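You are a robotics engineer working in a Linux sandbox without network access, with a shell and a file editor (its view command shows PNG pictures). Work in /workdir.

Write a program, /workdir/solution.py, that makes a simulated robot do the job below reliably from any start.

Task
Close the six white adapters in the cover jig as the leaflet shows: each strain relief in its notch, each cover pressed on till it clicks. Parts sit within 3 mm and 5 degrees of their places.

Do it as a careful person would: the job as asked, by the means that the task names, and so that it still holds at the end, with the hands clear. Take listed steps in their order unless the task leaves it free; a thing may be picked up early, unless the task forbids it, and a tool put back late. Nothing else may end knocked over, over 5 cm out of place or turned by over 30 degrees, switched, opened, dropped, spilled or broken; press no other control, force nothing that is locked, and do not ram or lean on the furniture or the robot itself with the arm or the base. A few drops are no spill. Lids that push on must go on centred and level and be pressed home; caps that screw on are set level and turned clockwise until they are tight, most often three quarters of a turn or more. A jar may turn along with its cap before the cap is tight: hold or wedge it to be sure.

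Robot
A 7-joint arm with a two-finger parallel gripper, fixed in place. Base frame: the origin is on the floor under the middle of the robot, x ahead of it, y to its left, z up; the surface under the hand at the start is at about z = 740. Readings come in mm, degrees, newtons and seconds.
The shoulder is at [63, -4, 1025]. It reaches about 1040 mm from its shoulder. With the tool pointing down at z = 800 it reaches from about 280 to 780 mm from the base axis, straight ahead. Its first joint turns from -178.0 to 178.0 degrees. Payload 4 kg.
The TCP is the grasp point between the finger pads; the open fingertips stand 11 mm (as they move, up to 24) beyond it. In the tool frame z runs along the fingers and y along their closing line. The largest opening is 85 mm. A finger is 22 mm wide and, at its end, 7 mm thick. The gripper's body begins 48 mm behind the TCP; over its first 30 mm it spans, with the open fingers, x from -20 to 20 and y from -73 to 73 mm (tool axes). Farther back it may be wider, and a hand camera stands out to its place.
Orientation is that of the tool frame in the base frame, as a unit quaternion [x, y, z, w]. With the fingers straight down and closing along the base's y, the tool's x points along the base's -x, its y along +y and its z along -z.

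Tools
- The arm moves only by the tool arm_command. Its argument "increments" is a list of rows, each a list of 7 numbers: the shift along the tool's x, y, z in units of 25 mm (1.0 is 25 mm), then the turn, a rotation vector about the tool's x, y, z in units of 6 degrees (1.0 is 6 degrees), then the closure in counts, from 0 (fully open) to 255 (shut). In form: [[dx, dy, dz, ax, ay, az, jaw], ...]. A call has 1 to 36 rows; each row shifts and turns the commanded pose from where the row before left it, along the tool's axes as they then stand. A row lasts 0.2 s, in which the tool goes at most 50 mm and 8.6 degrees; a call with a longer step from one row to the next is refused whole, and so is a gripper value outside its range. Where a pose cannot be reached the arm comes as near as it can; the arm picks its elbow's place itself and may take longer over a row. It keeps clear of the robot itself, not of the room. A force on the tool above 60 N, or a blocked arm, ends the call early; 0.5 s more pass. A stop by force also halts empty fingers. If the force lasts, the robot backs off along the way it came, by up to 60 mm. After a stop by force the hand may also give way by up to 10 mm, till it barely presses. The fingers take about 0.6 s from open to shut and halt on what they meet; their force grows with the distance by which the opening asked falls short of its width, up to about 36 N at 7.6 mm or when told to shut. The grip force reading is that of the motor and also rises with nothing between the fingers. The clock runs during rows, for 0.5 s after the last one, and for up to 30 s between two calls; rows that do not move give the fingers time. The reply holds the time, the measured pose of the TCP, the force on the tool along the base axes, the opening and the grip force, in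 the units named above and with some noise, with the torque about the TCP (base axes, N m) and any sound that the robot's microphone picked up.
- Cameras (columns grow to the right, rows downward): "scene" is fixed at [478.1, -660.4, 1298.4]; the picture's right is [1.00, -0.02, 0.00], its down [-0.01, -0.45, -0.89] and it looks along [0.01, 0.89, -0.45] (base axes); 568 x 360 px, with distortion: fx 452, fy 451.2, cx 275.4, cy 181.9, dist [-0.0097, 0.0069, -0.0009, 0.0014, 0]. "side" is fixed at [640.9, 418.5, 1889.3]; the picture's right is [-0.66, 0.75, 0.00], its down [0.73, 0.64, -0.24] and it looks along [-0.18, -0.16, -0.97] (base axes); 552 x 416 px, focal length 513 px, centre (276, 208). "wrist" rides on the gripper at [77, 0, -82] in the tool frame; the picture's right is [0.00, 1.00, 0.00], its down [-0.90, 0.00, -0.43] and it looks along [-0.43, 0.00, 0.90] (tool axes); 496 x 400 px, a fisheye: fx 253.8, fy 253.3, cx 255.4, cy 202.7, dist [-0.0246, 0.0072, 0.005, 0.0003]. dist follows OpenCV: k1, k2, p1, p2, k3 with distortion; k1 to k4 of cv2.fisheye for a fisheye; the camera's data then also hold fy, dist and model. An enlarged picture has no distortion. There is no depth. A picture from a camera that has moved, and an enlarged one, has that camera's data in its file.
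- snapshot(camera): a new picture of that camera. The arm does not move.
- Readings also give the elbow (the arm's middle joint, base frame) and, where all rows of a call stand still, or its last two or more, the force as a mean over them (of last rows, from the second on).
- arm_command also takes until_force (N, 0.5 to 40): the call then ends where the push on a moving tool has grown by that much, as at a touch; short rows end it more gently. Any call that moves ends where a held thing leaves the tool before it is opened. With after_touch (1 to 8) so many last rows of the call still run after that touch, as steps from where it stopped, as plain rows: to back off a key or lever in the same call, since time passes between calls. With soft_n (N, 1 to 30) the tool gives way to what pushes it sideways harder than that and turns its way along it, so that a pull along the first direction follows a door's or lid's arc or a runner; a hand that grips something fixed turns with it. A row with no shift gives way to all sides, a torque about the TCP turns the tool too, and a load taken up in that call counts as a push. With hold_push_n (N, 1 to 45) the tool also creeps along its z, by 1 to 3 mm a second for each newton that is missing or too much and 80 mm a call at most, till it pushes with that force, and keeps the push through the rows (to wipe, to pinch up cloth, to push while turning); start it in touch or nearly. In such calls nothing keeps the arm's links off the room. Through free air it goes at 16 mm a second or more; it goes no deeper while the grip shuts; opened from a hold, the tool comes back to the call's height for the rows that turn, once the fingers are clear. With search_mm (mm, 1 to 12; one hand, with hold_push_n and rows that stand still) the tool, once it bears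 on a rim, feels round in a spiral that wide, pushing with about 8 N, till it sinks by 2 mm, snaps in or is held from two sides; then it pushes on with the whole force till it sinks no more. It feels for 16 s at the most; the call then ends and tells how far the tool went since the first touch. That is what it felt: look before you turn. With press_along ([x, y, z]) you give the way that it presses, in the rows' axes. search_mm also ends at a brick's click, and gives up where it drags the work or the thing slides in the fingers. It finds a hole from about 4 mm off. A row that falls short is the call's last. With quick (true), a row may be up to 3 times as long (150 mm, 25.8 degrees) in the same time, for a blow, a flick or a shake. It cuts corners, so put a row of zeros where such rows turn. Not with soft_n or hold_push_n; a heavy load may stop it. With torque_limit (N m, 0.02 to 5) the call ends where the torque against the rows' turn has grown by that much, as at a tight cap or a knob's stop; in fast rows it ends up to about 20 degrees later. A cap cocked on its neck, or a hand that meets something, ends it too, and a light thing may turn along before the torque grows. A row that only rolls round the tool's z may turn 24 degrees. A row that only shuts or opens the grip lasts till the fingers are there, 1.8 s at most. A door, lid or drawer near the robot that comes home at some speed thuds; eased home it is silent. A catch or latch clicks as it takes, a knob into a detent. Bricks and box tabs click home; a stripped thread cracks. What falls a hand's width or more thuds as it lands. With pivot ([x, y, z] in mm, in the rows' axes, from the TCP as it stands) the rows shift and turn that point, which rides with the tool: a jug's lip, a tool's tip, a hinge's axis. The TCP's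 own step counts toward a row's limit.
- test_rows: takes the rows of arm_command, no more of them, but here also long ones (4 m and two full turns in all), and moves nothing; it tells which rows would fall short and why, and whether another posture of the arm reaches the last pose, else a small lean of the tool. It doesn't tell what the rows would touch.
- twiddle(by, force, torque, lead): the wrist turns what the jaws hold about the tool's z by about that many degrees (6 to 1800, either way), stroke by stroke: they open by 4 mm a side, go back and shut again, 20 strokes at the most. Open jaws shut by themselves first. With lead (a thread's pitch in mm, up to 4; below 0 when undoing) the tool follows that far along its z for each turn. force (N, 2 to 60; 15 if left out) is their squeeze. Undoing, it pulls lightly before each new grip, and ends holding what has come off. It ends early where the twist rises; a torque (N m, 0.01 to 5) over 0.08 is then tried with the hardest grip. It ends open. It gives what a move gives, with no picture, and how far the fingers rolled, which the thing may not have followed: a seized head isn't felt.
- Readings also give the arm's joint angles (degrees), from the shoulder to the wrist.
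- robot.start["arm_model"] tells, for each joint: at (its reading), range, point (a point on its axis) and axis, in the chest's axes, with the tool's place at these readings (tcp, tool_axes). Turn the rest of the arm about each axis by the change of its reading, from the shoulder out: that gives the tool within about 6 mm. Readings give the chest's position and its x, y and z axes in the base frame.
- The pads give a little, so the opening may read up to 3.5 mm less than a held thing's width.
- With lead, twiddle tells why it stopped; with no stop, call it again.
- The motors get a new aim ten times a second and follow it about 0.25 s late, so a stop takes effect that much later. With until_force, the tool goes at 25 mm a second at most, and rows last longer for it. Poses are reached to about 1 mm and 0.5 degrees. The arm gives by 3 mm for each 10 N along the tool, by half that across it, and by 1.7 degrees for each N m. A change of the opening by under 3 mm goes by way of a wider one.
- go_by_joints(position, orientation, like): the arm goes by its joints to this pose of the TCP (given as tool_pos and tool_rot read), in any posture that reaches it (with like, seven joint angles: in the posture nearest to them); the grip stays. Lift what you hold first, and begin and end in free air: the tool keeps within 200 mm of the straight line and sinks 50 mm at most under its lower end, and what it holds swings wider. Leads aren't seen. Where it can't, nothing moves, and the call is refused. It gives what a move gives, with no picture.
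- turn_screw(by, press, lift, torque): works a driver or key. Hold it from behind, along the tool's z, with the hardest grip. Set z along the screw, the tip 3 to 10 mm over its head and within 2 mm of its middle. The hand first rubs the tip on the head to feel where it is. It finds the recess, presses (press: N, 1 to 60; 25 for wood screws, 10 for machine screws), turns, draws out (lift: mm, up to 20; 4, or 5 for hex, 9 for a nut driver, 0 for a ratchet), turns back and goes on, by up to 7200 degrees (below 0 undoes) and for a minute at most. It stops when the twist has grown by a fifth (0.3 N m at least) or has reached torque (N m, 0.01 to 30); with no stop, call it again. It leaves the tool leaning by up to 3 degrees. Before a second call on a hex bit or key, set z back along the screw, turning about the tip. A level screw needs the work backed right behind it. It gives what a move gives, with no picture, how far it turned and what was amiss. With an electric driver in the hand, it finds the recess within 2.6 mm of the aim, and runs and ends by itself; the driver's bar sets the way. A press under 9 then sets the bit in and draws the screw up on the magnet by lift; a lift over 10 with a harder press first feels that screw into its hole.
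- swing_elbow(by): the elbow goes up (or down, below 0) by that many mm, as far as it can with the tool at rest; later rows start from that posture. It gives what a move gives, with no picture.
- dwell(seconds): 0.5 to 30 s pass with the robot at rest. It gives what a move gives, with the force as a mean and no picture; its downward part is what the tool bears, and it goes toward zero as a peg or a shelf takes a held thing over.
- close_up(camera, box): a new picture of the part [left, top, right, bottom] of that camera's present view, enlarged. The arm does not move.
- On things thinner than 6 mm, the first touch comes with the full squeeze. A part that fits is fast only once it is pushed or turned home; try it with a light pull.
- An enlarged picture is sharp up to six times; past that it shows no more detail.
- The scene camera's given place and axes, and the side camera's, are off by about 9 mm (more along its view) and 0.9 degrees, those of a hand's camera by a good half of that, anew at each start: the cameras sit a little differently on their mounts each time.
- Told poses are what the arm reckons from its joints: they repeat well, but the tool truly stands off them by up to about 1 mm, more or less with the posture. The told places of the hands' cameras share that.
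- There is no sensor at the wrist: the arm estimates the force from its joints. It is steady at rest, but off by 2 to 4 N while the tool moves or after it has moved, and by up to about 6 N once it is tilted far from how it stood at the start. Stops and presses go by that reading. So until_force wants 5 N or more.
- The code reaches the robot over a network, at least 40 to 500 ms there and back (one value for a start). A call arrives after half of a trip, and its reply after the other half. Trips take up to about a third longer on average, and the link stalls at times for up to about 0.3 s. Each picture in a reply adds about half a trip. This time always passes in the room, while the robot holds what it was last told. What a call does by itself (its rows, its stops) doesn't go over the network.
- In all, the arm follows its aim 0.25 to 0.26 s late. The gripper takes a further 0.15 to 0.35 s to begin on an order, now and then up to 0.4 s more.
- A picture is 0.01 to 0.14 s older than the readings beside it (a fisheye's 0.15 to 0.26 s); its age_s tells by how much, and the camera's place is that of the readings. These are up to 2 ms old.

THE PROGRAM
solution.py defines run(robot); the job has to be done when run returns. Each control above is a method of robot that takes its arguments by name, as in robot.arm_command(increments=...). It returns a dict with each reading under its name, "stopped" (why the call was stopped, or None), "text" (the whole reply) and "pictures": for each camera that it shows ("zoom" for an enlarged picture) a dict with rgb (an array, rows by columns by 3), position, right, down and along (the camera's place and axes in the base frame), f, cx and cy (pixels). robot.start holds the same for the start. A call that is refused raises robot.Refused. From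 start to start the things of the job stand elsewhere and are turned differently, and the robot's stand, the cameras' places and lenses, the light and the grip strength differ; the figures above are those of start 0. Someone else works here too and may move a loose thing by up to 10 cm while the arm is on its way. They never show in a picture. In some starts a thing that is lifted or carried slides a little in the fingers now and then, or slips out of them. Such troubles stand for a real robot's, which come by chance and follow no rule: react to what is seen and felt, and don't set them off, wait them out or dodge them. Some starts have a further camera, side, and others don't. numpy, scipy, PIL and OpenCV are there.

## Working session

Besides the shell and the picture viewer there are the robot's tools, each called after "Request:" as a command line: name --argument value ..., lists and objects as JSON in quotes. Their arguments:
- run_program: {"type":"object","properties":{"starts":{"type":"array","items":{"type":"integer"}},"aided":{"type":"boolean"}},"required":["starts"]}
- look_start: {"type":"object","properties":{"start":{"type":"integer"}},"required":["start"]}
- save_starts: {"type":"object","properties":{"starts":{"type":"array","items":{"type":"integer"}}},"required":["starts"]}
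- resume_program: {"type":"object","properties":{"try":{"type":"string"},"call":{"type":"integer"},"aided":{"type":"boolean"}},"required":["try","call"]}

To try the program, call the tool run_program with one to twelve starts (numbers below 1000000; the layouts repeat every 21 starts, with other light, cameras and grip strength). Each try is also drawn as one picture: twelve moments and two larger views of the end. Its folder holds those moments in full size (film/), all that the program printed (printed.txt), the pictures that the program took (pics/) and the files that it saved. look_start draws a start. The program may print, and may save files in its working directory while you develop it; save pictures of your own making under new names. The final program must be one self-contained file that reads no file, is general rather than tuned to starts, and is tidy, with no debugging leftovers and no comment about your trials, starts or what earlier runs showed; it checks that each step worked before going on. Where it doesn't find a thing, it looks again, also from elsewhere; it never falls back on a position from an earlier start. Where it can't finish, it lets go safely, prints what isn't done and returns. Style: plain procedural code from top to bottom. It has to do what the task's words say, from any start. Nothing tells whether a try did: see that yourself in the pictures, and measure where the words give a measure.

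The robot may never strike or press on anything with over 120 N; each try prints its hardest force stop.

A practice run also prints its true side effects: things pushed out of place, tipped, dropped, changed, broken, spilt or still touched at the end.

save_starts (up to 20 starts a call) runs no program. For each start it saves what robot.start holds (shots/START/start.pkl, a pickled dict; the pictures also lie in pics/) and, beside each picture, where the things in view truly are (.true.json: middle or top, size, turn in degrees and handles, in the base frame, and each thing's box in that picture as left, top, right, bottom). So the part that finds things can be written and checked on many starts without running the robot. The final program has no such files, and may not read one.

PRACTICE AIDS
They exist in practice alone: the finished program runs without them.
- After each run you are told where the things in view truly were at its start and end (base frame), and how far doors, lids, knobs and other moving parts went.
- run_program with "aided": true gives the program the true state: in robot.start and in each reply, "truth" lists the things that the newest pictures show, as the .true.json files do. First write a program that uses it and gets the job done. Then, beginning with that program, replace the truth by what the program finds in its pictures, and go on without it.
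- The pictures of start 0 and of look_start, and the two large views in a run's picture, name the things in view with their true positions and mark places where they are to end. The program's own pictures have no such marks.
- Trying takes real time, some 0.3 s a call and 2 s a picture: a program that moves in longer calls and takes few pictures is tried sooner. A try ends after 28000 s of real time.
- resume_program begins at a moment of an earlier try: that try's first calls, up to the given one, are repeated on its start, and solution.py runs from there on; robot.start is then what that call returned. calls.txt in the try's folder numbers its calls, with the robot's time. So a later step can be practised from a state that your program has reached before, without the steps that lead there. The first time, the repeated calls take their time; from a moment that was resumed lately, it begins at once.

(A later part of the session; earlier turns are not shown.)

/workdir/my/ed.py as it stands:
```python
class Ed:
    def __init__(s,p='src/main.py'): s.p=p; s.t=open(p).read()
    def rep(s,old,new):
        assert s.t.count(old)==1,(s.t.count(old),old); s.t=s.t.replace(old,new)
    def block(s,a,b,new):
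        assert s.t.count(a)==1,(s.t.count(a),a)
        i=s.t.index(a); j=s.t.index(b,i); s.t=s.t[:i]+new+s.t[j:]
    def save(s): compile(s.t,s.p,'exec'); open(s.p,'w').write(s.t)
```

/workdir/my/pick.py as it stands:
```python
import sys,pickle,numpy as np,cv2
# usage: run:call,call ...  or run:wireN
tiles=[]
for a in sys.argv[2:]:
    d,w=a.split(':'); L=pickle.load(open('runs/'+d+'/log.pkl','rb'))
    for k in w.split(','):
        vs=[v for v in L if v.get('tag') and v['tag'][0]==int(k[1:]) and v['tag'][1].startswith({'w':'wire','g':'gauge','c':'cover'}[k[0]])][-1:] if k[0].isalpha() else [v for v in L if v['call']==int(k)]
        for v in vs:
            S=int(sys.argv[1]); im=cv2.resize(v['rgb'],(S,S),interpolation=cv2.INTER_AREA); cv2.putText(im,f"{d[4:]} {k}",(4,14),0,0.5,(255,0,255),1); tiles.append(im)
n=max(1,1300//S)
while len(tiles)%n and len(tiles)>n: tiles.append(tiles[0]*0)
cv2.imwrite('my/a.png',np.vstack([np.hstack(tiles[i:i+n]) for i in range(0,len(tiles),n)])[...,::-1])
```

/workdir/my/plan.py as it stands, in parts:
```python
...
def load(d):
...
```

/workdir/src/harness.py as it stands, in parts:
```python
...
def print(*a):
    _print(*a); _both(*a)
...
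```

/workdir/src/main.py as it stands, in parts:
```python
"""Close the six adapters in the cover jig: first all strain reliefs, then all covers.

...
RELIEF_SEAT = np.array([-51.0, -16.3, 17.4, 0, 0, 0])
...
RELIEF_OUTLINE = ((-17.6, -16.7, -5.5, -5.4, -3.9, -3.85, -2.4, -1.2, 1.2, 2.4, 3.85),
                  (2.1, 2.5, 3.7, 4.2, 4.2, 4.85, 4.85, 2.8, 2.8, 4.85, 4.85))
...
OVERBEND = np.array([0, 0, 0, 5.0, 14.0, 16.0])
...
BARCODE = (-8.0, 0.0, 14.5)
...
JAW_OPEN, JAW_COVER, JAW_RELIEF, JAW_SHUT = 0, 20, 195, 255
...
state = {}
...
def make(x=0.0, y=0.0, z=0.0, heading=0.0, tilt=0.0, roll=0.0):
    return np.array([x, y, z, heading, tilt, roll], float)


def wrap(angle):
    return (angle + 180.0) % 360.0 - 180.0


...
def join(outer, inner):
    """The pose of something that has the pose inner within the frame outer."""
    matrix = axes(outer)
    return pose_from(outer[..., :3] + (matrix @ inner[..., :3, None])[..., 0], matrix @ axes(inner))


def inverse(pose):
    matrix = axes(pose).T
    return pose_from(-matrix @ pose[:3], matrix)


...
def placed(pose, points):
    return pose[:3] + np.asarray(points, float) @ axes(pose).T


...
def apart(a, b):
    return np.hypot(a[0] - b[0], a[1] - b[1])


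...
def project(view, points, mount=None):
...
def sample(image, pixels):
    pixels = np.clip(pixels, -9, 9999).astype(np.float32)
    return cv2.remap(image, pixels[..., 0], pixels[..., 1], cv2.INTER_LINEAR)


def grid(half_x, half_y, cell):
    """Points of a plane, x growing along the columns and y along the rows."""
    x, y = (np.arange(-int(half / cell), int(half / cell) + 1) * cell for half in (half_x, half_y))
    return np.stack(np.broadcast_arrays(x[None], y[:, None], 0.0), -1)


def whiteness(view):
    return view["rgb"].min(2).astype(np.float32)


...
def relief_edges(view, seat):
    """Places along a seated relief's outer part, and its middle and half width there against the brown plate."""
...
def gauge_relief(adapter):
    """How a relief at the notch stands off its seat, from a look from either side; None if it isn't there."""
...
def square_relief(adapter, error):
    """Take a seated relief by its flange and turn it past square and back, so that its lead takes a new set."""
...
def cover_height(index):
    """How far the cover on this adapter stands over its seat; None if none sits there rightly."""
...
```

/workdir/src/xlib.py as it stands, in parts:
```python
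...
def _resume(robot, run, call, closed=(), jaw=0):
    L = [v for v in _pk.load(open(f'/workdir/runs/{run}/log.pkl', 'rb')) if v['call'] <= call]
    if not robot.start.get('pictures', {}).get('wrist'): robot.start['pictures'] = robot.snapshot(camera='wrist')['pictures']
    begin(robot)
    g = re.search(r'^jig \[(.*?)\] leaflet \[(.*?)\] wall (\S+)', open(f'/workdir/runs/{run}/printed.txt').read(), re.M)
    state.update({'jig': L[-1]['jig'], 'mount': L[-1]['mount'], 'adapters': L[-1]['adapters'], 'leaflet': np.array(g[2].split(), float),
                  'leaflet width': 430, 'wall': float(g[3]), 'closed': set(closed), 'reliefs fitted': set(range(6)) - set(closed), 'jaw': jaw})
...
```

```bash
cd /workdir; grep -n -B9 -A7 "did not get where" runs/033_start22/moves.txt | cut -c1-230; grep -n -B9 -A2 "finger met" runs/033_start26/moves.txt | cut -c1-230;  grep -E "^@" runs/033_start22/printed.txt | head -12 | cut -c1-150; grep -E "^@ 0" runs/033_start25/printed.txt | cut -c1-150; grep -E "^@ 1" runs/033_start35/printed.txt | cut -c1-150
```

```text
571-   457 t=763.9 move3 f=None at [-141.19 -18.59 74.38 -0.64 0.11 -0.04] err [-0.57 0.47 1.24 -0.25 0.11 -0.04] F [0.7, -2.2, 1.5] w 20.3 j [56, 30, 15, 117, -12, 35, 11] 
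572-@ 2 cover [ 0.6  0.2  0.1 -0.7  1.4  3.8] view 140 [-58.3 -17.   16.6] yaw -1 tilt 4
573-== square_relief ([-5.36 43.43 0.21 -0.39 0 0], [0.59 0.22 0.1 -0.71 1.38 3.81]) t=763.9 call 458
574-== pick_relief ([-55.88 27.7 17.61 -0.39 -0 0]) t=763.9 call 458
575-   459 t=766.7 move3 f=None at [-71.59 27.65 72.08 -0.28 -0.32 -0.49] err [0.19 -0.16 -1.23 0.11 -0.32 -0.49] F [0.6, -0.8, 0.7] w 20.3 j [61, 36, 14, 102, -12, 43, 4] 
576-   460 t=769.0 move1 f=9 at [-72.22 28.14 49.18 -0.28 0.06 -0.15] err [-0.45 0.34 -0.13 0.11 0.06 -0.15] F [-0.4, -0.9, -0.1] w 20.3 j [60, 39, 13, 104, -13, 39, 5] 
577-   461 t=770.5 move1 f=9 at [-71.45 27.37 43.78 -0.79 -0.17 0.19] err [0.33 -0.44 0.47 -0.4 -0.17 0.19] F [-1.3, -1.7, -0.1] w 20.3 j [60, 39, 13, 104, -13, 38, 5] 
578-   462 t=771.8 move1 f=9 at [-69.11 27.72 41.78 -0.28 0.55 0.14] err [0.16 -0.07 0.47 0.11 0.55 0.14] F [-0.7, -1.0, -0.6] w 20.3 j [60, 40, 13, 104, -13, 37, 5] 
579-   463 t=773.2 move1 f=9 at [-68.62 27.94 41.68 -0.28 -0.3 -0.12] err [0.66 0.15 2.37 0.11 -0.3 -0.12] F [0.3, -2.8, 0.3] w 20.3 j [60, 40, 13, 103, -13, 39, 5] STOP stopped in row 3: 
580:Setback: the hand did not get where it should (stopped in row 3: the force on the tool changed by as much as was asked; the commanded pose now lies on the row's line, as far along as the tool got)
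581-   464 t=774.9 move1 f=None at [-68.97 27.72 90.38 -0.28 -0.3 -0.12] err [-0.35 -0.21 0.38 0 0 0] F [0.3, -0.1, 0.1] w 20.3 j [61, 35, 14, 101, -11, 46, 3] 
582-   465 t=776.9 move3 f=None at [-138.66 -4.59 72.88 -1 0.34 0.23] err [0.3 -0.31 -0.26 0.14 0.34 0.23] F [-1.8, -2.4, -0.3] w 20.3 j [57, 30, 13, 116, -12, 35, 8] 
583-   467 t=779.7 move3 f=None at [-141.32 -104.23 72.98 -1.4 -0.15 -0.06] err [-0.36 0.04 -0.16 -0.26 -0.15 -0.06] F [1.1, -0.5, -0.1] w 20.3 j [43, 30, 14, 115, -12, 36, 22] 
584-@ 3 cover [ 1.  -0.1  0.4  0.1  1.1  1.8] view 142 [-57.8 -17.8  16.6] yaw 0 tilt 1
585-== confirm_cover (3) t=779.7 call 468
586-   469 t=782.2 move3 f=None at [-51.01 -38.66 107.98 -1.04 -0.04 -0.11] err [-0.37 1.1 -0.16 0.1 -0.04 -0.11] F [-0.2, -1.7, -0.4] w 78.0 j [52, 35, 14, 97, -10, 50, 10] 
587-measure_cover ([-4.88 -43.55 37.91 -1.14 -0 0]) -> [-4.36 -43.77 37.3 -1.18 -0.46 -0.59]
433-survey (-1) -> ([76.08 -408.14 10.57 128.28 -0 0])
434-free_spot  -> [60 -400 11 120 0 0]
435-== shift_cover ([76.08 -408.14 10.57 128.28 -0 0], [1.33 -0 6.36 180 8 0], [60 -400 11 120 0 0]) t=525.8 call 342
436-== pick_cover ([76.08 -408.14 10.57 128.28 -0 0], [1.33 -0 6.36 180 8 0]) t=525.8 call 342
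437-   343 t=533.4 move3 f=None at [75.32 -407.42 79.93 -51.65 8.06 -0.33] err [0.06 -0.33 -0.07 0.07 0.06 -0.33] F [1.7, 1.4, -0.8] w 78.8 j [24, 66, 16, 36, -11, 72, -22] 
438-measure_cover ([76.08 -408.14 10.57 128.28 -0 0]) -> [75.52 -407.41 10.94 128.37 -0 0]
439-   345 t=535.1 move1 f=None at [74.89 -405.59 46.33 -51.8 8.03 0.14] err [0.19 0.78 -0.97 -0.17 0.03 0.14] F [0.7, 0.2, -1.2] w 78.8 j [24, 67, 15, 40, -12, 67, -21] 
440-   346 t=537.1 move1 f=9 at [74.54 -406.08 29.43 -51.34 8.03 0.11] err [-0.16 0.29 0.13 0.29 0.03 0.11] F [-0.1, 2.0, 0.3] w 78.8 j [24, 68, 15, 40, -12, 65, -21] 
441-   347 t=538.9 move1 f=9 at [76.8 -405.8 22.83 -51.73 8.11 0.83] err [2.1 0.57 5.53 -0.1 0.11 0.83] F [-1.5, 1.5, 4.7] w 80.0 j [23, 69, 15, 41, -12, 64, -21] 
442:Setback: a finger met something on its way down to a cover
443-   348 t=540.7 move1 f=None at [75.81 -406.5 84.73 -51.8 8.03 0.14] err [-0.99 -0.71 -5.27 -0.07 -0.07 -0.69] F [0.9, 1.5, 0.3] w 78.8 j [23, 65, 15, 36, -11, 72, -22] 
444-== survey (0) t=540.7 call 348
@ 0 gauge [ 1.2  0.   0.4 -1.  -0.5 10.6] view 17 [-59.5 -17.5  17.6] yaw -1 tilt 1
@ 0 gauge [-0.2  0.5  0.3 -1.9 -0.5  1. ] view 19 [-58.8 -16.8  17.6] yaw -2 tilt 0
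@ 0 wire True
@ 0 gauge [-0.3  0.5  0.2 -2.  -0.3  0.8] view 22 [-58.8 -16.8  17.6] yaw -2 tilt 0
@ 1 gauge [ 0.1  1.1  0.7  0.7 -0.2 -0.1] view 27 [-58.2 -16.4  17.7] yaw 1 tilt 1
@ 2 gauge [ 0.4 -0.   0.7 -3.6  6.5  4.1] view 32 [-57.9 -17.   16.7] yaw -3 tilt 8
@ 2 gauge [ 0.3  0.3  0.5 -3.4  4.3  2.7] view 34 [-58.6 -16.3  16.7] yaw -3 tilt 5
@ 2 gauge [-0.1  0.8  0.2 -3.5  4.5  1.4] view 36 [-58.6 -16.3  16.7] yaw -4 tilt 5
@ 3 gauge [  1.2   1.2   0.3   0.7   0.5 -12.5] view 41 [-60.5 -16.2  16.6] yaw 0 tilt 1
@ 3 gauge [  1.2   0.8   0.3   0.8  -0.2 -15.6] view 43 [-59.8 -16.9  17.6] yaw 1 tilt 1
@ 3 gauge [-0.1  1.   0.4 -0.4  0.5  0.5] view 45 [-59.1 -16.2  16.6] yaw 0 tilt 1
@ 4 gauge [-0.6  0.4  0.9 -1.3  0.4  0.6] view 50 [-59.7 -17.   16.7] yaw -1 tilt 0
@ 0 gauge [ 0.9 -0.5  0.9 -0.6 -0.6 -0.6] view 17 [-57.4 -16.5  18.1] yaw -1 tilt 1
@ 0 cover [  1.2   0.7   1.1  -0.6  -0.4 -11.1] view 132 [-56.4 -15.4  18. ] yaw -1 tilt 0
@ 0 cover [ 1.1  0.   0.7  0.4 -0.1 -0.2] view 134 [-57.1 -16.1  18. ] yaw 0 tilt 1
@ 1 gauge [ 1.2 -0.   0.5 -0.1 -0.1  6.4] view 22 [-58.7 -17.1  17.5] yaw 0 tilt 1
@ 1 gauge [ 1.2  0.4  0.6  1.6  0.3 -8.9] view 24 [-58.7 -15.7  16.5] yaw 1 tilt 2
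@ 1 gauge [ 1.2  1.1  0.5  0.9 -0.2 -0.2] view 26 [-58.7 -15.7  16.5] yaw 1 tilt 0
@ 1 cover [ 0.2 -0.3  0.6  0.9  0.6  1. ] view 146 [-57.1 -16.8  16.5] yaw 1 tilt 0
```

```bash
cd /workdir; sed -n 195,300p runs/033_start34/printed.txt | grep -E "^== (survey|pick|shift|turn|nudge|put)|^survey|^measure_cover|Setback" | cut -c1-160 | grep -v "survey (0)" | tail -32; python3 - <<'EOF'
import pickle
L=pickle.load(open('runs/033_start34/log.pkl','rb'))
for v in L:
    if 295<=v['call']<=333: print(v['n'],v['call'],v['rgb'].shape,v['who'][-3:])
EOF
python3 my/pick.py 430 033_start34:297,298,324,325,326,332
```

```text
survey (-1) -> ([49.25 -373.55 10.27 -24.64 -0 0])
== pick_cover ([49.25 -373.55 10.27 -24.64 -0 0], [0 0 5.02 0 -0 0]) t=807.3 call 456
measure_cover ([49.25 -373.55 10.27 -24.64 -0 0]) -> None
Setback: a cover is no longer where it was
== survey (-1) t=819.5 call 463
measure_cover ([45.3 -371.58 11 156 -0 0]) -> [49.31 -373.43 10.01 -24.63 -0 0]
measure_cover ([62.23 -628.47 39 96 -0 0]) -> None
survey (-1) -> ([49.31 -373.43 10.01 -24.63 -0 0])
== pick_cover ([49.31 -373.43 10.01 -24.63 -0 0], [0 0 5.02 0 -0 0]) t=833.8 call 471
measure_cover ([49.31 -373.43 10.01 -24.63 -0 0]) -> None
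Setback: a cover is no longer where it was
== survey (-1) t=845.9 call 478
measure_cover ([47.83 -372.63 11 156 -0 0]) -> [49.18 -373.35 10.45 -24.62 -0 0]
measure_cover ([62.13 -628.48 39 96 -0 0]) -> None
survey (-1) -> ([49.18 -373.35 10.45 -24.62 -0 0])
== pick_cover ([49.18 -373.35 10.45 -24.62 -0 0], [0 0 5.02 0 -0 0]) t=860.0 call 486
measure_cover ([49.18 -373.35 10.45 -24.62 -0 0]) -> None
Setback: a cover is no longer where it was
== survey (1) t=883.6 call 501
survey (1) -> ()
== survey (-1) t=890.5 call 505
measure_cover ([-23.57 -704.64 39 0 -0 0]) -> None
measure_cover ([49.72 -373.5 11 156 -0 0]) -> None
measure_cover ([74.01 -384.54 11 156 -0 0]) -> [74.75 -385.47 10.2 155.42 -0 0]
measure_cover ([62.1 -628.26 39 96 -0 0]) -> None
survey (-1) -> ([74.75 -385.47 10.2 155.42 -0 0])
== shift_cover ([74.75 -385.47 10.2 155.42 -0 0], [15 -0 5.02 180 -0 0], [60 -380 11 180 0 0]) t=902.0 call 513
== pick_cover ([74.75 -385.47 10.2 155.42 -0 0], [15 -0 5.02 180 -0 0]) t=902.0 call 513
measure_cover ([74.75 -385.47 10.2 155.42 -0 0]) -> [74.82 -386.27 11.39 155.29 -0 0]
== survey (-1) t=927.9 call 524
measure_cover ([55 -377.48 11 180 -0 0]) -> [58.73 -378.88 6.42 179 11.19 1.81]
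measure_cover ([62.15 -628.01 39 96 -0 0]) -> None
95 295 (496, 496, 3) ['measure_cover', 'measure_cover', 'close_up']
96 297 (400, 496, 3) ['attempt', 'survey', 'snapshot']
97 298 (496, 496, 3) ['measure_cover', 'measure_cover', 'close_up']
98 300 (400, 496, 3) ['attempt', 'survey', 'snapshot']
99 301 (496, 496, 3) ['measure_cover', 'measure_cover', 'close_up']
100 302 (496, 496, 3) ['measure_cover', 'measure_cover', 'close_up']
101 304 (496, 496, 3) ['work_on_cover', 'measure_adapter', 'close_up']
102 306 (496, 496, 3) ['measure_cover', 'measure_cover', 'close_up']
103 312 (496, 496, 3) ['measure_cover', 'measure_cover', 'close_up']
104 315 (496, 496, 3) ['measure_cover', 'measure_cover', 'close_up']
105 317 (496, 496, 3) ['measure_cover', 'measure_cover', 'close_up']
106 322 (496, 496, 3) ['measure_cover', 'measure_cover', 'close_up']
107 324 (400, 496, 3) ['attempt', 'survey', 'snapshot']
108 325 (496, 496, 3) ['measure_cover', 'measure_cover', 'close_up']
109 327 (400, 496, 3) ['attempt', 'survey', 'snapshot']
110 328 (496, 496, 3) ['measure_cover', 'measure_cover', 'close_up']
111 330 (496, 496, 3) ['work_on_cover', 'measure_adapter', 'close_up']
112 332 (496, 496, 3) ['measure_cover', 'measure_cover', 'close_up']
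```

View /workdir/my/a.png

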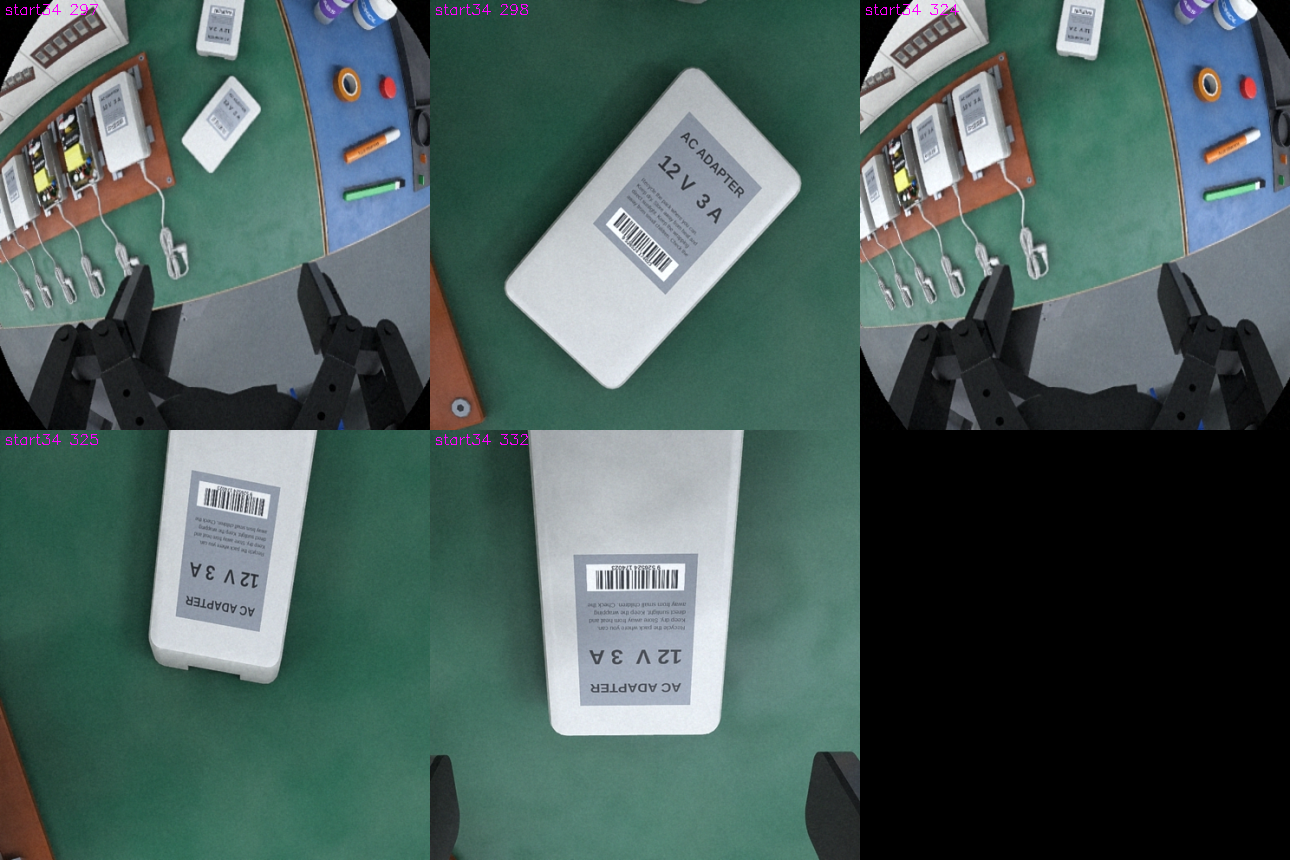

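```bash
cd /workdir; python3 - <<'EOF'
import pickle,cv2,numpy as np,sys
sys.path.insert(0,'src'); import main as m
from main import *
tiles=[]
for d,ns,idx in (('033_start22',(16,17),0),('033_start22',(40,41),3),('033_start25',(131,132),0),('033_start35',(23,24),1),('033_start35',(25,26),1),('033_start22',(44,45),3)):
    L=pickle.load(open(f'runs/{d}/log.pkl','rb'))
    for n in ns:
        v=L[n]; m.state.update(jig=v['jig'],mount=v['mount'])
        seat=join(v['adapters'][idx],RELIEF_SEAT)
        pts=grid(12,10,0.075)+[-8,0,0]
        im=sample(v['rgb'],project(v,placed(seat,pts))).copy()
        x,mid,half=relief_edges(v,seat)
        for s in (1,-1):
            for xx,yy in list(zip(x,mid+s*half))[::3]:
                cv2.circle(im,(int((xx+20)/0.075),int((yy+10)/0.075)),1,(0,255,255),-1)
        for xx in (-6,-2): cv2.line(im,(int((xx+20)/0.075),0),(int((xx+20)/0.075),15),(255,0,255))
        cv2.putText(im,f'{d[4:]} {n}',(4,14),0,0.5,(255,0,255),1); tiles.append(im)
cv2.imwrite('my/a.png',np.vstack([np.hstack(tiles[i:i+4]) for i in range(0,12,4)])[...,::-1])
EOF
```

```text
(no output)
```

View /workdir/my/a.png

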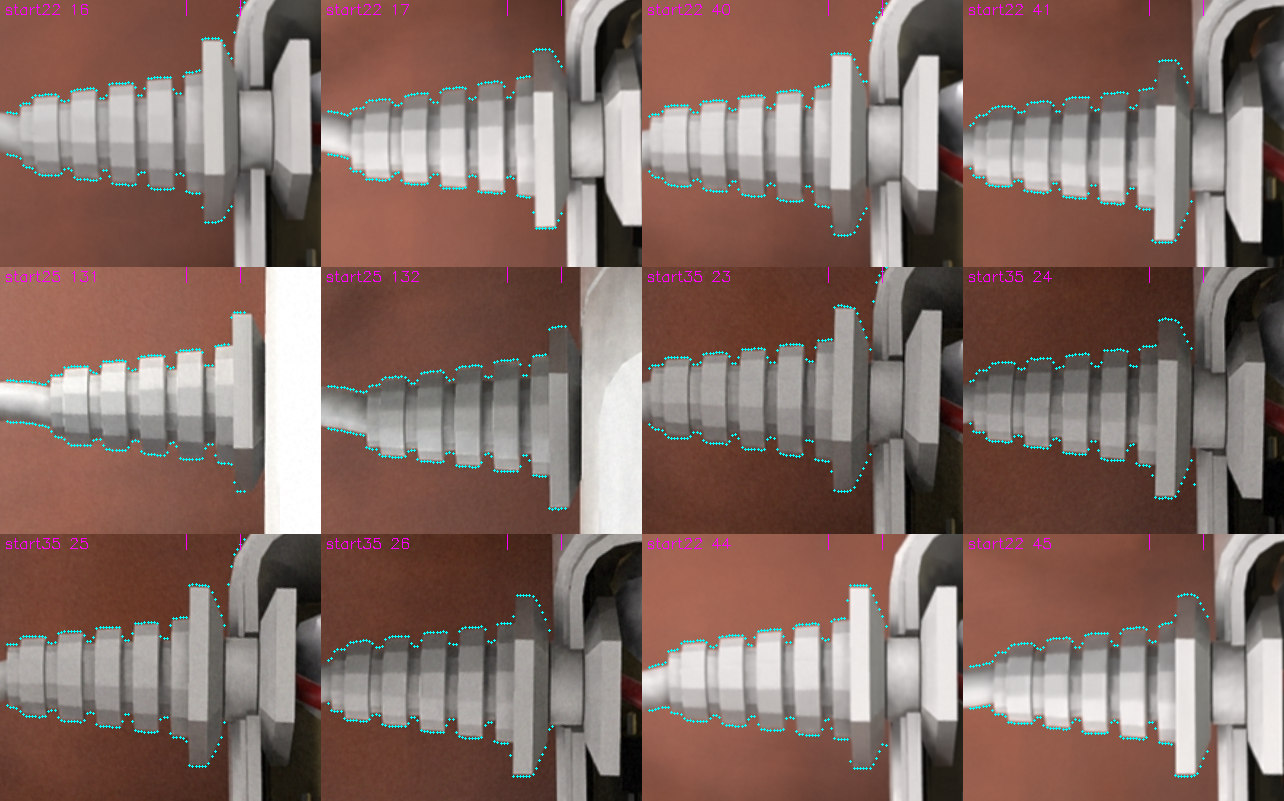

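```bash
cd /workdir; cat > /tmp/e3.py <<'EOF'
import sys; sys.path.insert(0,'my')
from ed import Ed
e=Ed()
e.rep("grid(9, 11, cell) + [-10.5, 0, 0]","grid(10, 11, cell) + [-10, 0, 0]")
e.rep("np.percentile(redness, (10, 60))","np.percentile(redness, (10, 64))")
e.rep('''        ribs, flange = (x > -16) & (x < -6), (x > -6) & (x < -2)
        if abs(half[ribs].mean() - 3.3) > 0.6:
            return None
''','''        place = x[np.argmax((half > 5.3) & (x > -8))] + RELIEF_OUTLINE[0][-1]
        ribs, flange = np.abs(x - place + 11) < 5, np.abs(x - place + 2.9) < 1
        if abs(place) > 2.5 or abs(half[ribs].mean() - 3.3) > 0.6:
            return None
''')
e.rep("        places.append(x[flange][cv2.GaussianBlur(half, (0, 0), 5).ravel()[flange].argmax()] + 3.25)\n","        places.append(place)\n")
e.rep('''    rise_across = slope.sum(1)
    return cover if np.mean((np.abs(fit.fun) < 0.3) & (rise_across > 0.08)) > 0.7 else None
''','''    if np.mean((np.abs(fit.fun) < 0.3) & (slope.sum(1) > 0.08)) <= 0.7:
        return None
    barcode = grid(4, BARCODE[2], 0.5) + [np.mean(BARCODE[:2]), 0, 0]
    either_way = cover, join(cover, make(back + front, heading=180))
    return max(either_way, key=lambda pose: sample(whiteness(view), project(view, placed(pose, barcode))).mean())
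''')
e.rep('''    """Fit the first so many values of a cover's pose to its label's edges; None if they aren't there."""''',
'''    """Fit the first so many values of a cover's pose to its label's edges; None if they aren't there.

    The label looks the same from either end but for its barcode, which is brighter.
    """''')
e.rep('''    for x, tilt in ((-130, 8), (-50, 24)):''','''    for x, tilt, top_row in ((-130, 8, 60), (-50, 24, 0)):''')
e.rep('''        tried = []
        for _, hit in sorted(hits, key=lambda hit: -hit[0]):
            if any(apart(hit, other) < 45 for other in covers + tried) or any(apart(hit, seat) < 25 for seat in seats):
                continue
''','''        tried = []
        for _, hit in sorted(hits, key=lambda hit: -hit[0]):
            known = any(apart(hit, other) < 45 for other in covers + tried) or any(apart(hit, s) < 25 for s in seats)
            if known or project(view, hit[:3])[1] < top_row:
                continue
''')
e.save()
EOF
python3 /tmp/e3.py; cat > my/evalg.py <<'EOF'
import sys,pickle,glob,numpy as np,importlib
sys.path.insert(0,'src')
from multiprocessing import Pool
import main as new, main_v5 as old
np.set_printoptions(precision=1,suppress=True,linewidth=200)
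def one(d):
    L=pickle.load(open(d+'/log.pkl','rb')); out=[]
    for v in L:
        if not v.get('tag') or v['tag'][1][:5] not in('gauge','cover') or 'gauge_relief' not in L[v['n']-1]['who']: continue
        a=v['adapters'][v['tag'][0]]; row=[]
        for m in (old,new):
            m.state.update(jig=v['jig'],mount=v['mount'])
            it=iter([L[v['n']-1],v]); m.travel=lambda *a:None; m.camera_over=lambda *a:None; m.close_up=lambda *a:next(it)
            g=m.gauge_relief(a); row.append(np.full(6,np.nan) if g is None else g)
        tr=(np.nan,np.nan)
        for t in v['truth']:
            p=new.placed(new.inverse(new.join(v['jig'],a)),np.array(t['centre']))
            if 'relief' in t['name'] and np.hypot(p[0]+60,p[1]+16)<40: tr=(new.wrap(t['yaw']+90-v['jig'][3]-a[3]),t['tilt'])
        out.append((d,v['n'],row[0],row[1],tr))
    return out
if __name__=='__main__':
    R=sum(Pool().map(one,sorted(sum((glob.glob(g) for g in sys.argv[1:]),[]))),[])
    T=np.array([r[4] for r in R])
    for k,name in ((2,'old'),(3,'new')):
        G=np.array([r[k] for r in R]); e=np.hypot(G[:,4],G[:,5])-T[:,1]; y=G[:,3]-T[:,0]
        print(name,len(R),'none',np.isnan(G[:,0]).sum(),'tilt err',np.nanmean(e).round(2),np.nanstd(e).round(2),np.nanpercentile(e,[0,1,99,100]),'yaw',np.nanmean(y).round(2),np.nanstd(y).round(2),'x',np.nanpercentile(G[:,0],[0,5,50,95,100]))
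    for r,ee,yy in zip(R,e,y):
        if not abs(ee)<2 or abs(yy)>2: print(*r[:4],np.round(r[4]))
EOF
python3 my/evalg.py 'runs/030_*' 'runs/032_*' 'runs/033_*'
```

```text
old 578 none 2 tilt err 0.44 1.4 [-2.2 -1.2  8.  14.6] yaw 0.02 0.35 x [-0.6 -0.2  0.5  1.2  1.2]
new 578 none 5 tilt err 0.34 0.61 [-1.5 -1.   1.6  2. ] yaw 0.02 0.34 x [-2.  -1.  -0.1  0.6  1.4]
runs/030_start19 346 [nan nan nan nan nan nan] [nan nan nan nan nan nan] [17. 41.]
runs/030_start19 348 [ 0.7  1.3 -0.1 -1.   4.7  6.6] [nan nan nan nan nan nan] [-1.  8.]
runs/030_start19 349 [nan nan nan nan nan nan] [nan nan nan nan nan nan] [17. 41.]
runs/030_start19 351 [ 0.3  1.7  0.2 -0.7  4.7  6.6] [nan nan nan nan nan nan] [0. 8.]
runs/032_start19 160 [1.2 0.7 0.4 0.3 0.8 0.1] [nan nan nan nan nan nan] [-1.  3.]
```

```bash
cd /workdir; cat > my/gpic.py <<'EOF'
import pickle,cv2,numpy as np,sys
sys.path.insert(0,'src'); import main as m
from main import *
tiles=[]
for a in sys.argv[1:]:
    d,n=a.split(':'); n=int(n)
    L=pickle.load(open(f'runs/{d}/log.pkl','rb')); idx=L[n]['tag'][0]
    for n in (n-1,n):
        v=L[n]; m.state.update(jig=v['jig'],mount=v['mount'])
        seat=join(v['adapters'][idx],RELIEF_SEAT)
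        pts=grid(12,10,0.075)+[-8,0,0]
        im=sample(v['rgb'],project(v,placed(seat,pts))).copy()
        x,mid,half=relief_edges(v,seat)
        place = x[np.argmax((half > 5.3) & (x > -8))] + 3.85
        print(a,place,half[np.abs(x - place + 11) < 5].mean())
        for s in (1,-1):
            for xx,yy in list(zip(x,mid+s*half))[::3]:
                cv2.circle(im,(int((xx+20)/0.075),int((yy+10)/0.075)),1,(0,255,255),-1)
        cv2.putText(im,f'{d[4:]} {n}',(4,14),0,0.5,(255,0,255),1); tiles.append(im)
while len(tiles)%4: tiles.append(tiles[0]*0)
cv2.imwrite('my/a.png',np.vstack([np.hstack(tiles[i:i+4]) for i in range(0,len(tiles),4)])[...,::-1])
EOF
python3 my/gpic.py 030_start19:348 032_start19:160
```

```text
030_start19:348 0.0900000000000003 4.6246858789406815
030_start19:348 -0.22999999999999998 3.3773129491769005
032_start19:160 2.5700000000000007 3.4447159643937826
032_start19:160 2.730000000000001 3.451524057611913
```

View /workdir/my/a.png

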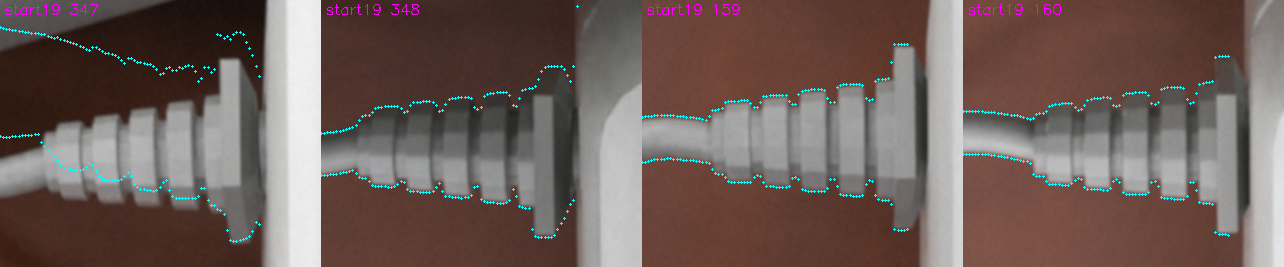

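```bash
cd /workdir; cat > /tmp/e4.py <<'EOF'
import sys; sys.path.insert(0,'my')
from ed import Ed
e=Ed()
e.rep("grid(10, 11, cell) + [-10, 0, 0]","grid(11, 11, cell) + [-9.5, 0, 0]")
e.rep("np.percentile(redness, (10, 64))","np.percentile(redness[:, points[0, :, 0] < -1.5], (10, 60))")
e.rep("if abs(place) > 2.5 or","if abs(place) > 3.5 or")
e.rep('''    seat = join(adapter, RELIEF_SEAT)
    past = -np.sign''','''    seat = join(adapter, RELIEF_SEAT + make(error[0]))
    past = -np.sign''')
e.rep("make(np.clip(error[0], 0, 0.7), error[1], error[2] if past[4] else 0, tilt=lean_back)","make(0.2, error[1], error[2] if past[4] else 0, tilt=lean_back)")
e.save()
EOF
python3 /tmp/e4.py; python3 my/evalg.py 'runs/030_*' 'runs/032_*' 'runs/033_*'; cat src/x9.py; grep -n -E "^@ 3|^== square" runs/033_start37/printed.txt | cut -c1-160;  grep -n -E "^@ (1|5) cover|^== square" runs/033_start21/printed.txt | cut -c1-160; grep -n -A12 -m1 "^== square" runs/033_start37/moves.txt | cut -c1-200
```

```text
old 578 none 2 tilt err 0.44 1.4 [-2.2 -1.2  8.  14.6] yaw 0.02 0.35 x [-0.6 -0.2  0.5  1.2  1.2]
new 578 none 4 tilt err 0.34 0.61 [-1.5 -1.   1.6  2. ] yaw 0.02 0.34 x [-2.  -1.  -0.1  0.6  2.7]
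runs/030_start10 156 [0.2 0.1 0.4 2.4 2.  4.3] [-0.4  0.2  0.5  2.7  2.5  4.3] [2. 3.]
runs/030_start19 346 [nan nan nan nan nan nan] [nan nan nan nan nan nan] [17. 41.]
runs/030_start19 348 [ 0.7  1.3 -0.1 -1.   4.7  6.6] [nan nan nan nan nan nan] [-1.  8.]
runs/030_start19 349 [nan nan nan nan nan nan] [nan nan nan nan nan nan] [17. 41.]
runs/030_start19 351 [ 0.3  1.7  0.2 -0.7  4.7  6.6] [nan nan nan nan nan nan] [0. 8.]

def _run(robot):
    _resume(robot, '030_start2', 279, [0], 255)
    a = state['adapters'][1]
    _rear(0, 'closed'); _rear(1, 'popped')
    state['jaw'] = JAW_COVER
    travel(camera_over(join(a, COVER_SEAT + make(35)), 185))
    cover = measure_cover(join(a, COVER_SEAT))
    survey(1)
    spot = free_spot(cover, cover_grasp(), state['loose covers'])
    shift_cover(cover, cover_grasp(), spot)
    wire_on_wall(a); _rear(1, 'open'); gauge_relief(a)
    start, end = (join(a, make(x, -2, 20.5 + tip_reach(0))) for x in (-66, -55))
    state['jaw'] = JAW_SHUT
    travel(raised(start, 28)); sink(start, (8, 0)); move([end], 2.0, force=9); rise()
    wire_on_wall(a); _rear(1, 'swept'); gauge_relief(a)
    state['jaw'] = JAW_COVER
    put_cover_on(pick_cover(spot, cover_grasp()), 1)
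    _rear(1, 'again'); gauge_relief(a)
55:@ 3 gauge [ 0.4 -0.6  0.4 -0.6  1.4  1.6] view 32 [-58.  -16.7  16.1] yaw -1 tilt 2
258:@ 3 cover [ 0.4  0.7  0.4 -0.7  0.7  5.1] view 167 [-57.6 -15.4  16. ] yaw -0 tilt 5
259:== square_relief ([-4.46 -43.26 0.21 0.28 0 0], [0.35 0.67 0.39 -0.68 0.71 5.13]) t=822.3 call 462
262:@ 3 cover [ 0.2  0.4  0.7 -1.   0.1  4.5] view 169 [-58.3 -16.1  17. ] yaw -1 tilt 5
263:== square_relief ([-4.46 -43.26 0.21 0.28 0 0], [0.19 0.36 0.68 -0.97 0.08 4.48]) t=845.0 call 475
266:@ 3 cover [ 0.3  0.4  0.2 -0.7  1.   5. ] view 171 [-58.3 -16.1  16. ] yaw -0 tilt 6
267:== square_relief ([-4.46 -43.26 0.21 0.28 0 0], [0.27 0.37 0.2 -0.71 0.99 5.01]) t=868.0 call 488
270:@ 3 cover [-0.1  0.   0.1 -0.7  0.3  5.7] view 173 [-58.3 -16.1  16. ] yaw -0 tilt 6
271:== square_relief ([-4.46 -43.26 0.21 0.28 0 0], [-0.13 0.04 0.11 -0.69 0.31 5.66]) t=890.5 call 501
274:@ 3 cover [ 0.4  0.4  0.3 -0.6  1.8  5.6] view 175 [-58.3 -16.1  16. ] yaw -0 tilt 6
277:@ 3 cover [ 0.2  0.1  0.2 -0.5  1.3  5.8] view 178 [-58.3 -16.1  16. ] yaw -0 tilt 6
278:== square_relief ([-4.46 -43.26 0.21 0.28 0 0], [0.19 0.14 0.24 -0.53 1.33 5.78]) t=921.8 call 520
281:@ 3 cover [ 0.1 -0.   0.4 -1.2  0.4  4.9] view 180 [-58.3 -16.1  16. ] yaw -1 tilt 5
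282:== square_relief ([-4.46 -43.26 0.21 0.28 0 0], [0.11 -0.04 0.43 -1.17 0.44 4.86]) t=944.9 call 533
285:@ 3 cover [ 0.6 -0.4  0.2 -0.7  0.5  4.1] view 182 [-59.  -16.8  16. ] yaw -1 tilt 4
286:== square_relief ([-4.46 -43.26 0.21 0.28 0 0], [0.59 -0.45 0.25 -0.73 0.49 4.13]) t=967.6 call 546
289:@ 3 cover [-0.3  0.1  0.4 -0.5 -0.   3.6] view 184 [-58.3 -16.1  16. ] yaw -0 tilt 3
220:@ 1 cover [ 1.1  0.9  0.5 -1.1  1.7  7. ] view 131 [-57.8 -15.3  15.7] yaw -1 tilt 7
221:== square_relief ([-5.53 127.89 0.08 -0.34 0 0], [1.07 0.88 0.47 -1.09 1.71 6.96]) t=637.8 call 382
224:@ 1 cover [ 0.2  0.4  0.4 -0.8  1.6  6.6] view 133 [-57.8 -15.3  15.7] yaw -1 tilt 6
225:== square_relief ([-5.53 127.89 0.08 -0.34 0 0], [0.15 0.39 0.44 -0.83 1.58 6.56]) t=659.4 call 395
228:@ 1 cover [ 0.1 -0.2  0.4 -0.6  1.2  5.1] view 135 [-58.5 -16.   15.7] yaw -1 tilt 4
229:== square_relief ([-5.53 127.89 0.08 -0.34 0 0], [0.07 -0.16 0.45 -0.55 1.24 5.11]) t=681.0 call 408
232:@ 1 cover [-0.4  0.7  0.6 -0.5  0.3  4.6] view 137 [-58.5 -16.   15.7] yaw -1 tilt 4
233:== square_relief ([-5.53 127.89 0.08 -0.34 0 0], [-0.41 0.68 0.56 -0.47 0.27 4.56]) t=702.8 call 421
236:@ 1 cover [-0.6 -0.1  0.8 -1.   1.   5.1] view 139 [-58.5 -16.   15.7] yaw -1 tilt 4
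248:@ 5 cover [ 0.2  0.6  0.3 -0.6  2.1  3.7] view 151 [-57.8 -16.2  15.6] yaw -1 tilt 4
249:== square_relief ([-5.28 -215.44 0.17 -0.22 0 0], [0.15 0.57 0.31 -0.64 2.14 3.71]) t=756.2 call 458
252:@ 5 cover [-0.2  0.1  0.7 -1.4  2.3  3.8] view 153 [-57.8 -16.2  15.6] yaw -2 tilt 4
253:== square_relief ([-5.28 -215.44 0.17 -0.22 0 0], [-0.17 0.06 0.66 -1.44 2.33 3.81]) t=778.0 call 471
256:@ 5 cover [ 0.2 -0.   1.3 -1.2  2.8  4.3] view 155 [-57.8 -16.2  16.6] yaw -1 tilt 4
257:== square_relief ([-5.28 -215.44 0.17 -0.22 0 0], [0.23 -0.02 1.28 -1.23 2.77 4.35]) t=799.7 call 484
260:@ 5 cover [0.4 0.2 0.7 0.4 3.6 4.3] view 157 [-57.8 -16.2  15.6] yaw 0 tilt 5
261:== square_relief ([-5.28 -215.44 0.17 -0.22 0 0], [0.39 0.19 0.7 0.42 3.57 4.29]) t=822.0 call 497
264:@ 5 cover [0.4 0.2 0.4 0.2 2.3 3.8] view 159 [-57.8 -16.2  15.6] yaw 0 tilt 4
267:@ 1 cover [-0.5  0.1  0.8 -0.8  1.   5.3] view 162 [-58.5 -16.   15.7] yaw -1 tilt 4
268:== square_relief ([-5.53 127.89 0.08 -0.34 0 0], [-0.53 0.11 0.78 -0.82 1 5.26]) t=853.8 call 516
271:@ 1 cover [-0.5 -0.4  1.  -1.   0.8  4.2] view 164 [-58.5 -16.   15.7] yaw -1 tilt 4
272:== square_relief ([-5.53 127.89 0.08 -0.34 0 0], [-0.45 -0.37 1.03 -1.05 0.84 4.22]) t=875.4 call 529
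275:@ 1 cover [ 1.2  0.7  0.5 -0.   1.3  3.3] view 166 [-59.2 -15.3  15.7] yaw 0 tilt 3
574:== square_relief ([-4.46 -43.26 0.21 0.28 0 0], [0.35 0.67 0.39 -0.68 0.71 5.13]) t=822.3 call 462
575-== pick_relief ([-55.03 -59.14 17.61 0.28 -0 0]) t=822.3 call 462
576-   463 t=825.1 move3 f=None at [-70.11 -59.41 73.59 0.21 0.21 -0.09] err [0.81 -0.19 0.28 -0.08 0.21 -0.09] F [0.6, -1.6, -0.1] w 20.2 j [33, 42, 6, 88, -5, 49, 20] 
577-   464 t=827.7 move1 f=9 at [-71.53 -59.27 49.09 0.21 -0.12 0.3] err [-0.6 -0.04 -0.22 -0.08 -0.12 0.3] F [1.5, -2.5, -0.8] w 20.2 j [33, 44, 6, 89, -6, 47, 20] 
578-   465 t=829.3 move1 f=9 at [-70.89 -59.34 43.09 0.21 -0.18 -0.42] err [0.04 -0.11 -0.22 -0.08 -0.18 -0.42] F [1.2, -2.9, -0.7] w 20.2 j [34, 45, 6, 90, -5, 46, 20] 
579-   466 t=830.7 move1 f=9 at [-67.92 -58.78 41.29 0.21 -0.02 0.26] err [0.51 0.44 -0.02 -0.08 -0.02 0.26] F [1.1, -2.9, -2.2] w 20.2 j [33, 46, 5, 89, -6, 46, 20] 
580-   467 t=832.1 move1 f=9 at [-68.98 -59.41 39.59 0.57 0.11 -0.04] err [-0.55 -0.2 0.28 0.28 0.11 -0.04] F [0.6, -2.5, -0.4] w 20.2 j [33, 46, 5, 89, -6, 45, 20] 
581-   468 t=833.7 move0 f=None at [-68.98 -59.41 39.39 0.57 0.11 -0.04] err  F [0.8, -2.2, -0.5] w 10.1 j [33, 46, 5, 89, -6, 45, 20] 
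582-pick_relief ([-55.03 -59.14 17.61 0.28 -0 0]) -> [13.92 0 -22 -0 -0 0]
583-   469 t=836.5 move2 f=None at [-69.05 -59.48 39.49 0.1 -0.19 -0.17] err [0.24 0.4 -0.13 -0.18 -0.19 -0.17] F [0.9, -0.8, -0.7] w 10.1 j [33, 46, 5, 89, -5, 46, 20] 
584-   470 t=837.9 move0 f=None at [-69.05 -59.48 39.59 0.1 -0.19 -0.17] err  F [0.8, -0.6, -0.9] w 19.4 j [33, 46, 5, 89, -5, 46, 19] 
585-   471 t=839.7 move1 f=None at [-69.2 -59.62 89.99 0.1 -0.19 -0.17] err [-0.14 -0.14 -0.01 0 0 0] F [-0.3, 0.2, -0.3] w 19.4 j [33, 41, 6, 87, -4, 52, 19] 
586-   472 t=841.9 move3 f=None at [-133.4 -8.69 74.19 0.1 0.09 0.21] err [-0.07 -0.14 0.24 -0.18 0.09 0.21] F [0.6, 0.2, 1.5] w 19.4 j [37, 35, 4, 104, -4, 41, 16] 
```

```bash
cd /workdir; grep -m1 -B1 "^== square" runs/033_start34/printed.txt runs/033_start33/printed.txt | cut -c1-190; cat > src/x10.py <<'EOF'

CASES = {822: ('033_start37', 462, 3), 638: ('033_start21', 382, 1)}
def _run(robot):
    run_, call, i = CASES[min(CASES, key=lambda t: abs(t - robot.start['time']))]
    _resume(robot, run_, call, range(6), JAW_COVER)
    a = state['adapters'][i]
    for twist in (24, 32, 40):
        e = gauge_relief(a)
        OVERBEND[5] = twist
        if abs(e[5]) < 2.5: break
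        print('@ twist', twist); square_relief(a, e)
    gauge_relief(a); print('@ height', cover_height(i))
EOF
cat src/main.py src/harness.py src/xlib.py src/x10.py > solution.py
```

```text
runs/033_start34/printed.txt-@ 1 cover [0.3 0.7 0.5 0.  0.1 9.1] view 137 [-56.5 -15.9  16.1] yaw -0 tilt 9
runs/033_start34/printed.txt:== square_relief ([-3.74 127.98 -0.02 -0.1 0 0], [0.27 0.72 0.49 0.03 0.13 9.07]) t=679.7 call 381
--
runs/033_start33/printed.txt-@ 0 cover [ 0.5  0.3 -0.3 -2.5 -0.5  9. ] view 138 [-57.3 -16.3  16.8] yaw -2 tilt 9
runs/033_start33/printed.txt:== square_relief ([-4.78 214.46 -0.08 -0.04 0 0], [0.51 0.32 -0.29 -2.46 -0.49 9.04]) t=647.6 call 396
```

Request:
resume_program --try "033_start37" --call 462 --aided true

```text
start 37: the program ran to its end; ended at 905 s after 46 calls; force stops 0; side effects: none; picture: runs/034_start37/film.png
truly, at the start (base frame, mm): open white adapter middle [366.0, 500.0, 764.0], turned -45.0 degrees; open white adapter middle [426.0, 439.0, 764.0], turned -45.0 degrees; open white adapter middle [487.0, 378.0, 764.0], turned -45.0 degrees; open white adapter middle [548.0, 317.0, 764.0], turned -45.0 degrees; open white adapter middle [609.0, 257.0, 764.0], turned -45.0 degrees; open white adapter middle [670.0, 196.0, 764.0], turned -45.0 degrees; white strain relief middle [318.0, 437.0, 753.0], turned -57.0 degrees; white strain relief middle [383.0, 372.0, 753.0], turned -35.0 degrees; white strain relief middle [440.0, 314.0, 753.0], turned -53.0 degrees; white strain relief middle [505.0, 249.0, 753.0], turned -31.0 degrees; white strain relief middle [561.0, 193.0, 753.0], turned -55.0 degrees; white strain relief middle [626.0, 129.0, 753.0], turned -36.0 degrees; white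 adapter cover middle [155.0, 468.0, 749.0], turned 116.0 degrees; white adapter cover middle [225.0, 605.0, 749.0], turned 16.0 degrees; white adapter cover middle [292.0, 744.0, 749.0], turned -106.0 degrees; white adapter cover middle [800.0, 123.0, 749.0], turned -51.0 degrees
truly, at the end (base frame, mm): open white adapter middle [366.0, 500.0, 764.0], turned -45.0 degrees; open white adapter middle [426.0, 439.0, 764.0], turned -45.0 degrees; open white adapter middle [487.0, 378.0, 764.0], turned -45.0 degrees; open white adapter middle [548.0, 317.0, 764.0], turned -44.0 degrees; open white adapter middle [609.0, 257.0, 764.0], turned -45.0 degrees; open white adapter middle [670.0, 196.0, 764.0], turned -45.0 degrees; white strain relief middle [337.0, 448.0, 766.0], turned -45.0 degrees; white strain relief middle [397.0, 387.0, 765.0], turned -44.0 degrees; white strain relief middle [458.0, 326.0, 766.0], turned -45.0 degrees; white strain relief middle [519.0, 264.0, 766.0], turned -45.0 degrees; white strain relief middle [579.0, 205.0, 766.0], turned -45.0 degrees; white strain relief middle [640.0, 143.0, 766.0], turned -45.0 degrees; white adapter cover middle [366.0, 500.0, 776.0], turned -44.0 degrees; white adapter cover middle [426.0, 439.0, 776.0], turned -45.0 degrees; white adapter cover middle [487.0, 378.0, 776.0], turned -45.0 degrees; white adapter cover middle [609.0, 257.0, 776.0], turned -45.0 degrees
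```

Request:
resume_program --try "033_start21" --call 382 --aided true

```text
start 21: the program ran to its end; ended at 715 s after 46 calls; force stops 0; side effects: none; picture: runs/035_start21/film.png
truly, at the start (base frame, mm): open white adapter middle [366.0, 500.0, 764.0], turned -45.0 degrees; open white adapter middle [426.0, 439.0, 764.0], turned -45.0 degrees; open white adapter middle [487.0, 378.0, 764.0], turned -45.0 degrees; open white adapter middle [548.0, 317.0, 764.0], turned -45.0 degrees; open white adapter middle [609.0, 257.0, 764.0], turned -45.0 degrees; open white adapter middle [670.0, 196.0, 764.0], turned -45.0 degrees; white strain relief middle [318.0, 437.0, 753.0], turned -57.0 degrees; white strain relief middle [383.0, 372.0, 753.0], turned -35.0 degrees; white strain relief middle [440.0, 314.0, 753.0], turned -53.0 degrees; white strain relief middle [505.0, 249.0, 753.0], turned -31.0 degrees; white strain relief middle [561.0, 193.0, 753.0], turned -55.0 degrees; white strain relief middle [626.0, 129.0, 753.0], turned -36.0 degrees; white adapter cover middle [188.0, 452.0, 749.0], turned 18.0 degrees; white adapter cover middle [225.0, 576.0, 749.0], turned 22.0 degrees; white adapter cover middle [406.0, 672.0, 749.0], turned 19.0 degrees; white adapter cover middle [898.0, 160.0, 749.0], turned 82.0 degrees
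truly, at the end (base frame, mm): open white adapter middle [366.0, 500.0, 764.0], turned -45.0 degrees; open white adapter middle [427.0, 439.0, 764.0], turned -45.0 degrees; open white adapter middle [487.0, 378.0, 764.0], turned -45.0 degrees; open white adapter middle [548.0, 318.0, 764.0], turned -46.0 degrees; open white adapter middle [609.0, 257.0, 764.0], turned -45.0 degrees; open white adapter middle [670.0, 196.0, 764.0], turned -45.0 degrees; white strain relief middle [337.0, 448.0, 766.0], turned -45.0 degrees; white strain relief middle [397.0, 387.0, 765.0], turned -45.0 degrees; white strain relief middle [458.0, 326.0, 765.0], turned -45.0 degrees; white strain relief middle [519.0, 266.0, 765.0], turned -45.0 degrees; white strain relief middle [579.0, 205.0, 765.0], turned -47.0 degrees; white strain relief middle [640.0, 144.0, 765.0], turned -46.0 degrees; white adapter cover middle [366.0, 500.0, 776.0], turned -45.0 degrees; white adapter cover middle [427.0, 439.0, 776.0], turned -45.0 degrees; white adapter cover middle [487.0, 378.0, 776.0], turned -45.0 degrees; white adapter cover middle [548.0, 318.0, 776.0], turned -45.0 degrees
```

```bash
cd /workdir; grep -h -E "^@|!!" runs/034_*/printed.txt runs/035_*/printed.txt | cut -c1-150
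```

```text
@ 3 cover [ 0.   0.7  0.3 -0.8  0.8  5.1] view 2 [-57.6 -15.4  16. ] yaw -0 tilt 5
@ twist 24
@ 3 cover [-0.4 -0.3  0.4 -0.5  0.6  3.4] view 4 [-59.  -16.8  16. ] yaw -0 tilt 3
@ twist 32
@ 3 cover [-0.6 -0.1  0.2 -0.1  1.1  2.8] view 6 [-58.3 -16.1  16. ] yaw -0 tilt 3
@ twist 40
@ 3 cover [-1.  -0.6  0.4 -0.1  0.5  3.1] view 8 [-59.  -16.8  17. ] yaw -0 tilt 3
@ height -0.983036575696147
@ 1 cover [ 0.4  0.7  1.3 -1.3  2.   6.3] view 2 [-57.8 -15.3  15.7] yaw -1 tilt 7
@ twist 24
@ 1 cover [-0.5  0.4  0.8 -0.8  1.   6. ] view 4 [-58.5 -16.   15.7] yaw -1 tilt 6
@ twist 32
@ 1 cover [-0.4  0.5  0.5 -1.   1.7  5.7] view 6 [-57.8 -15.3  15.7] yaw -1 tilt 6
@ twist 40
@ 1 cover [ 0.6 -0.   1.   0.6  2.7  4.5] view 8 [-57.1 -16.   15.7] yaw 0 tilt 5
@ height -0.38974442423314315
```

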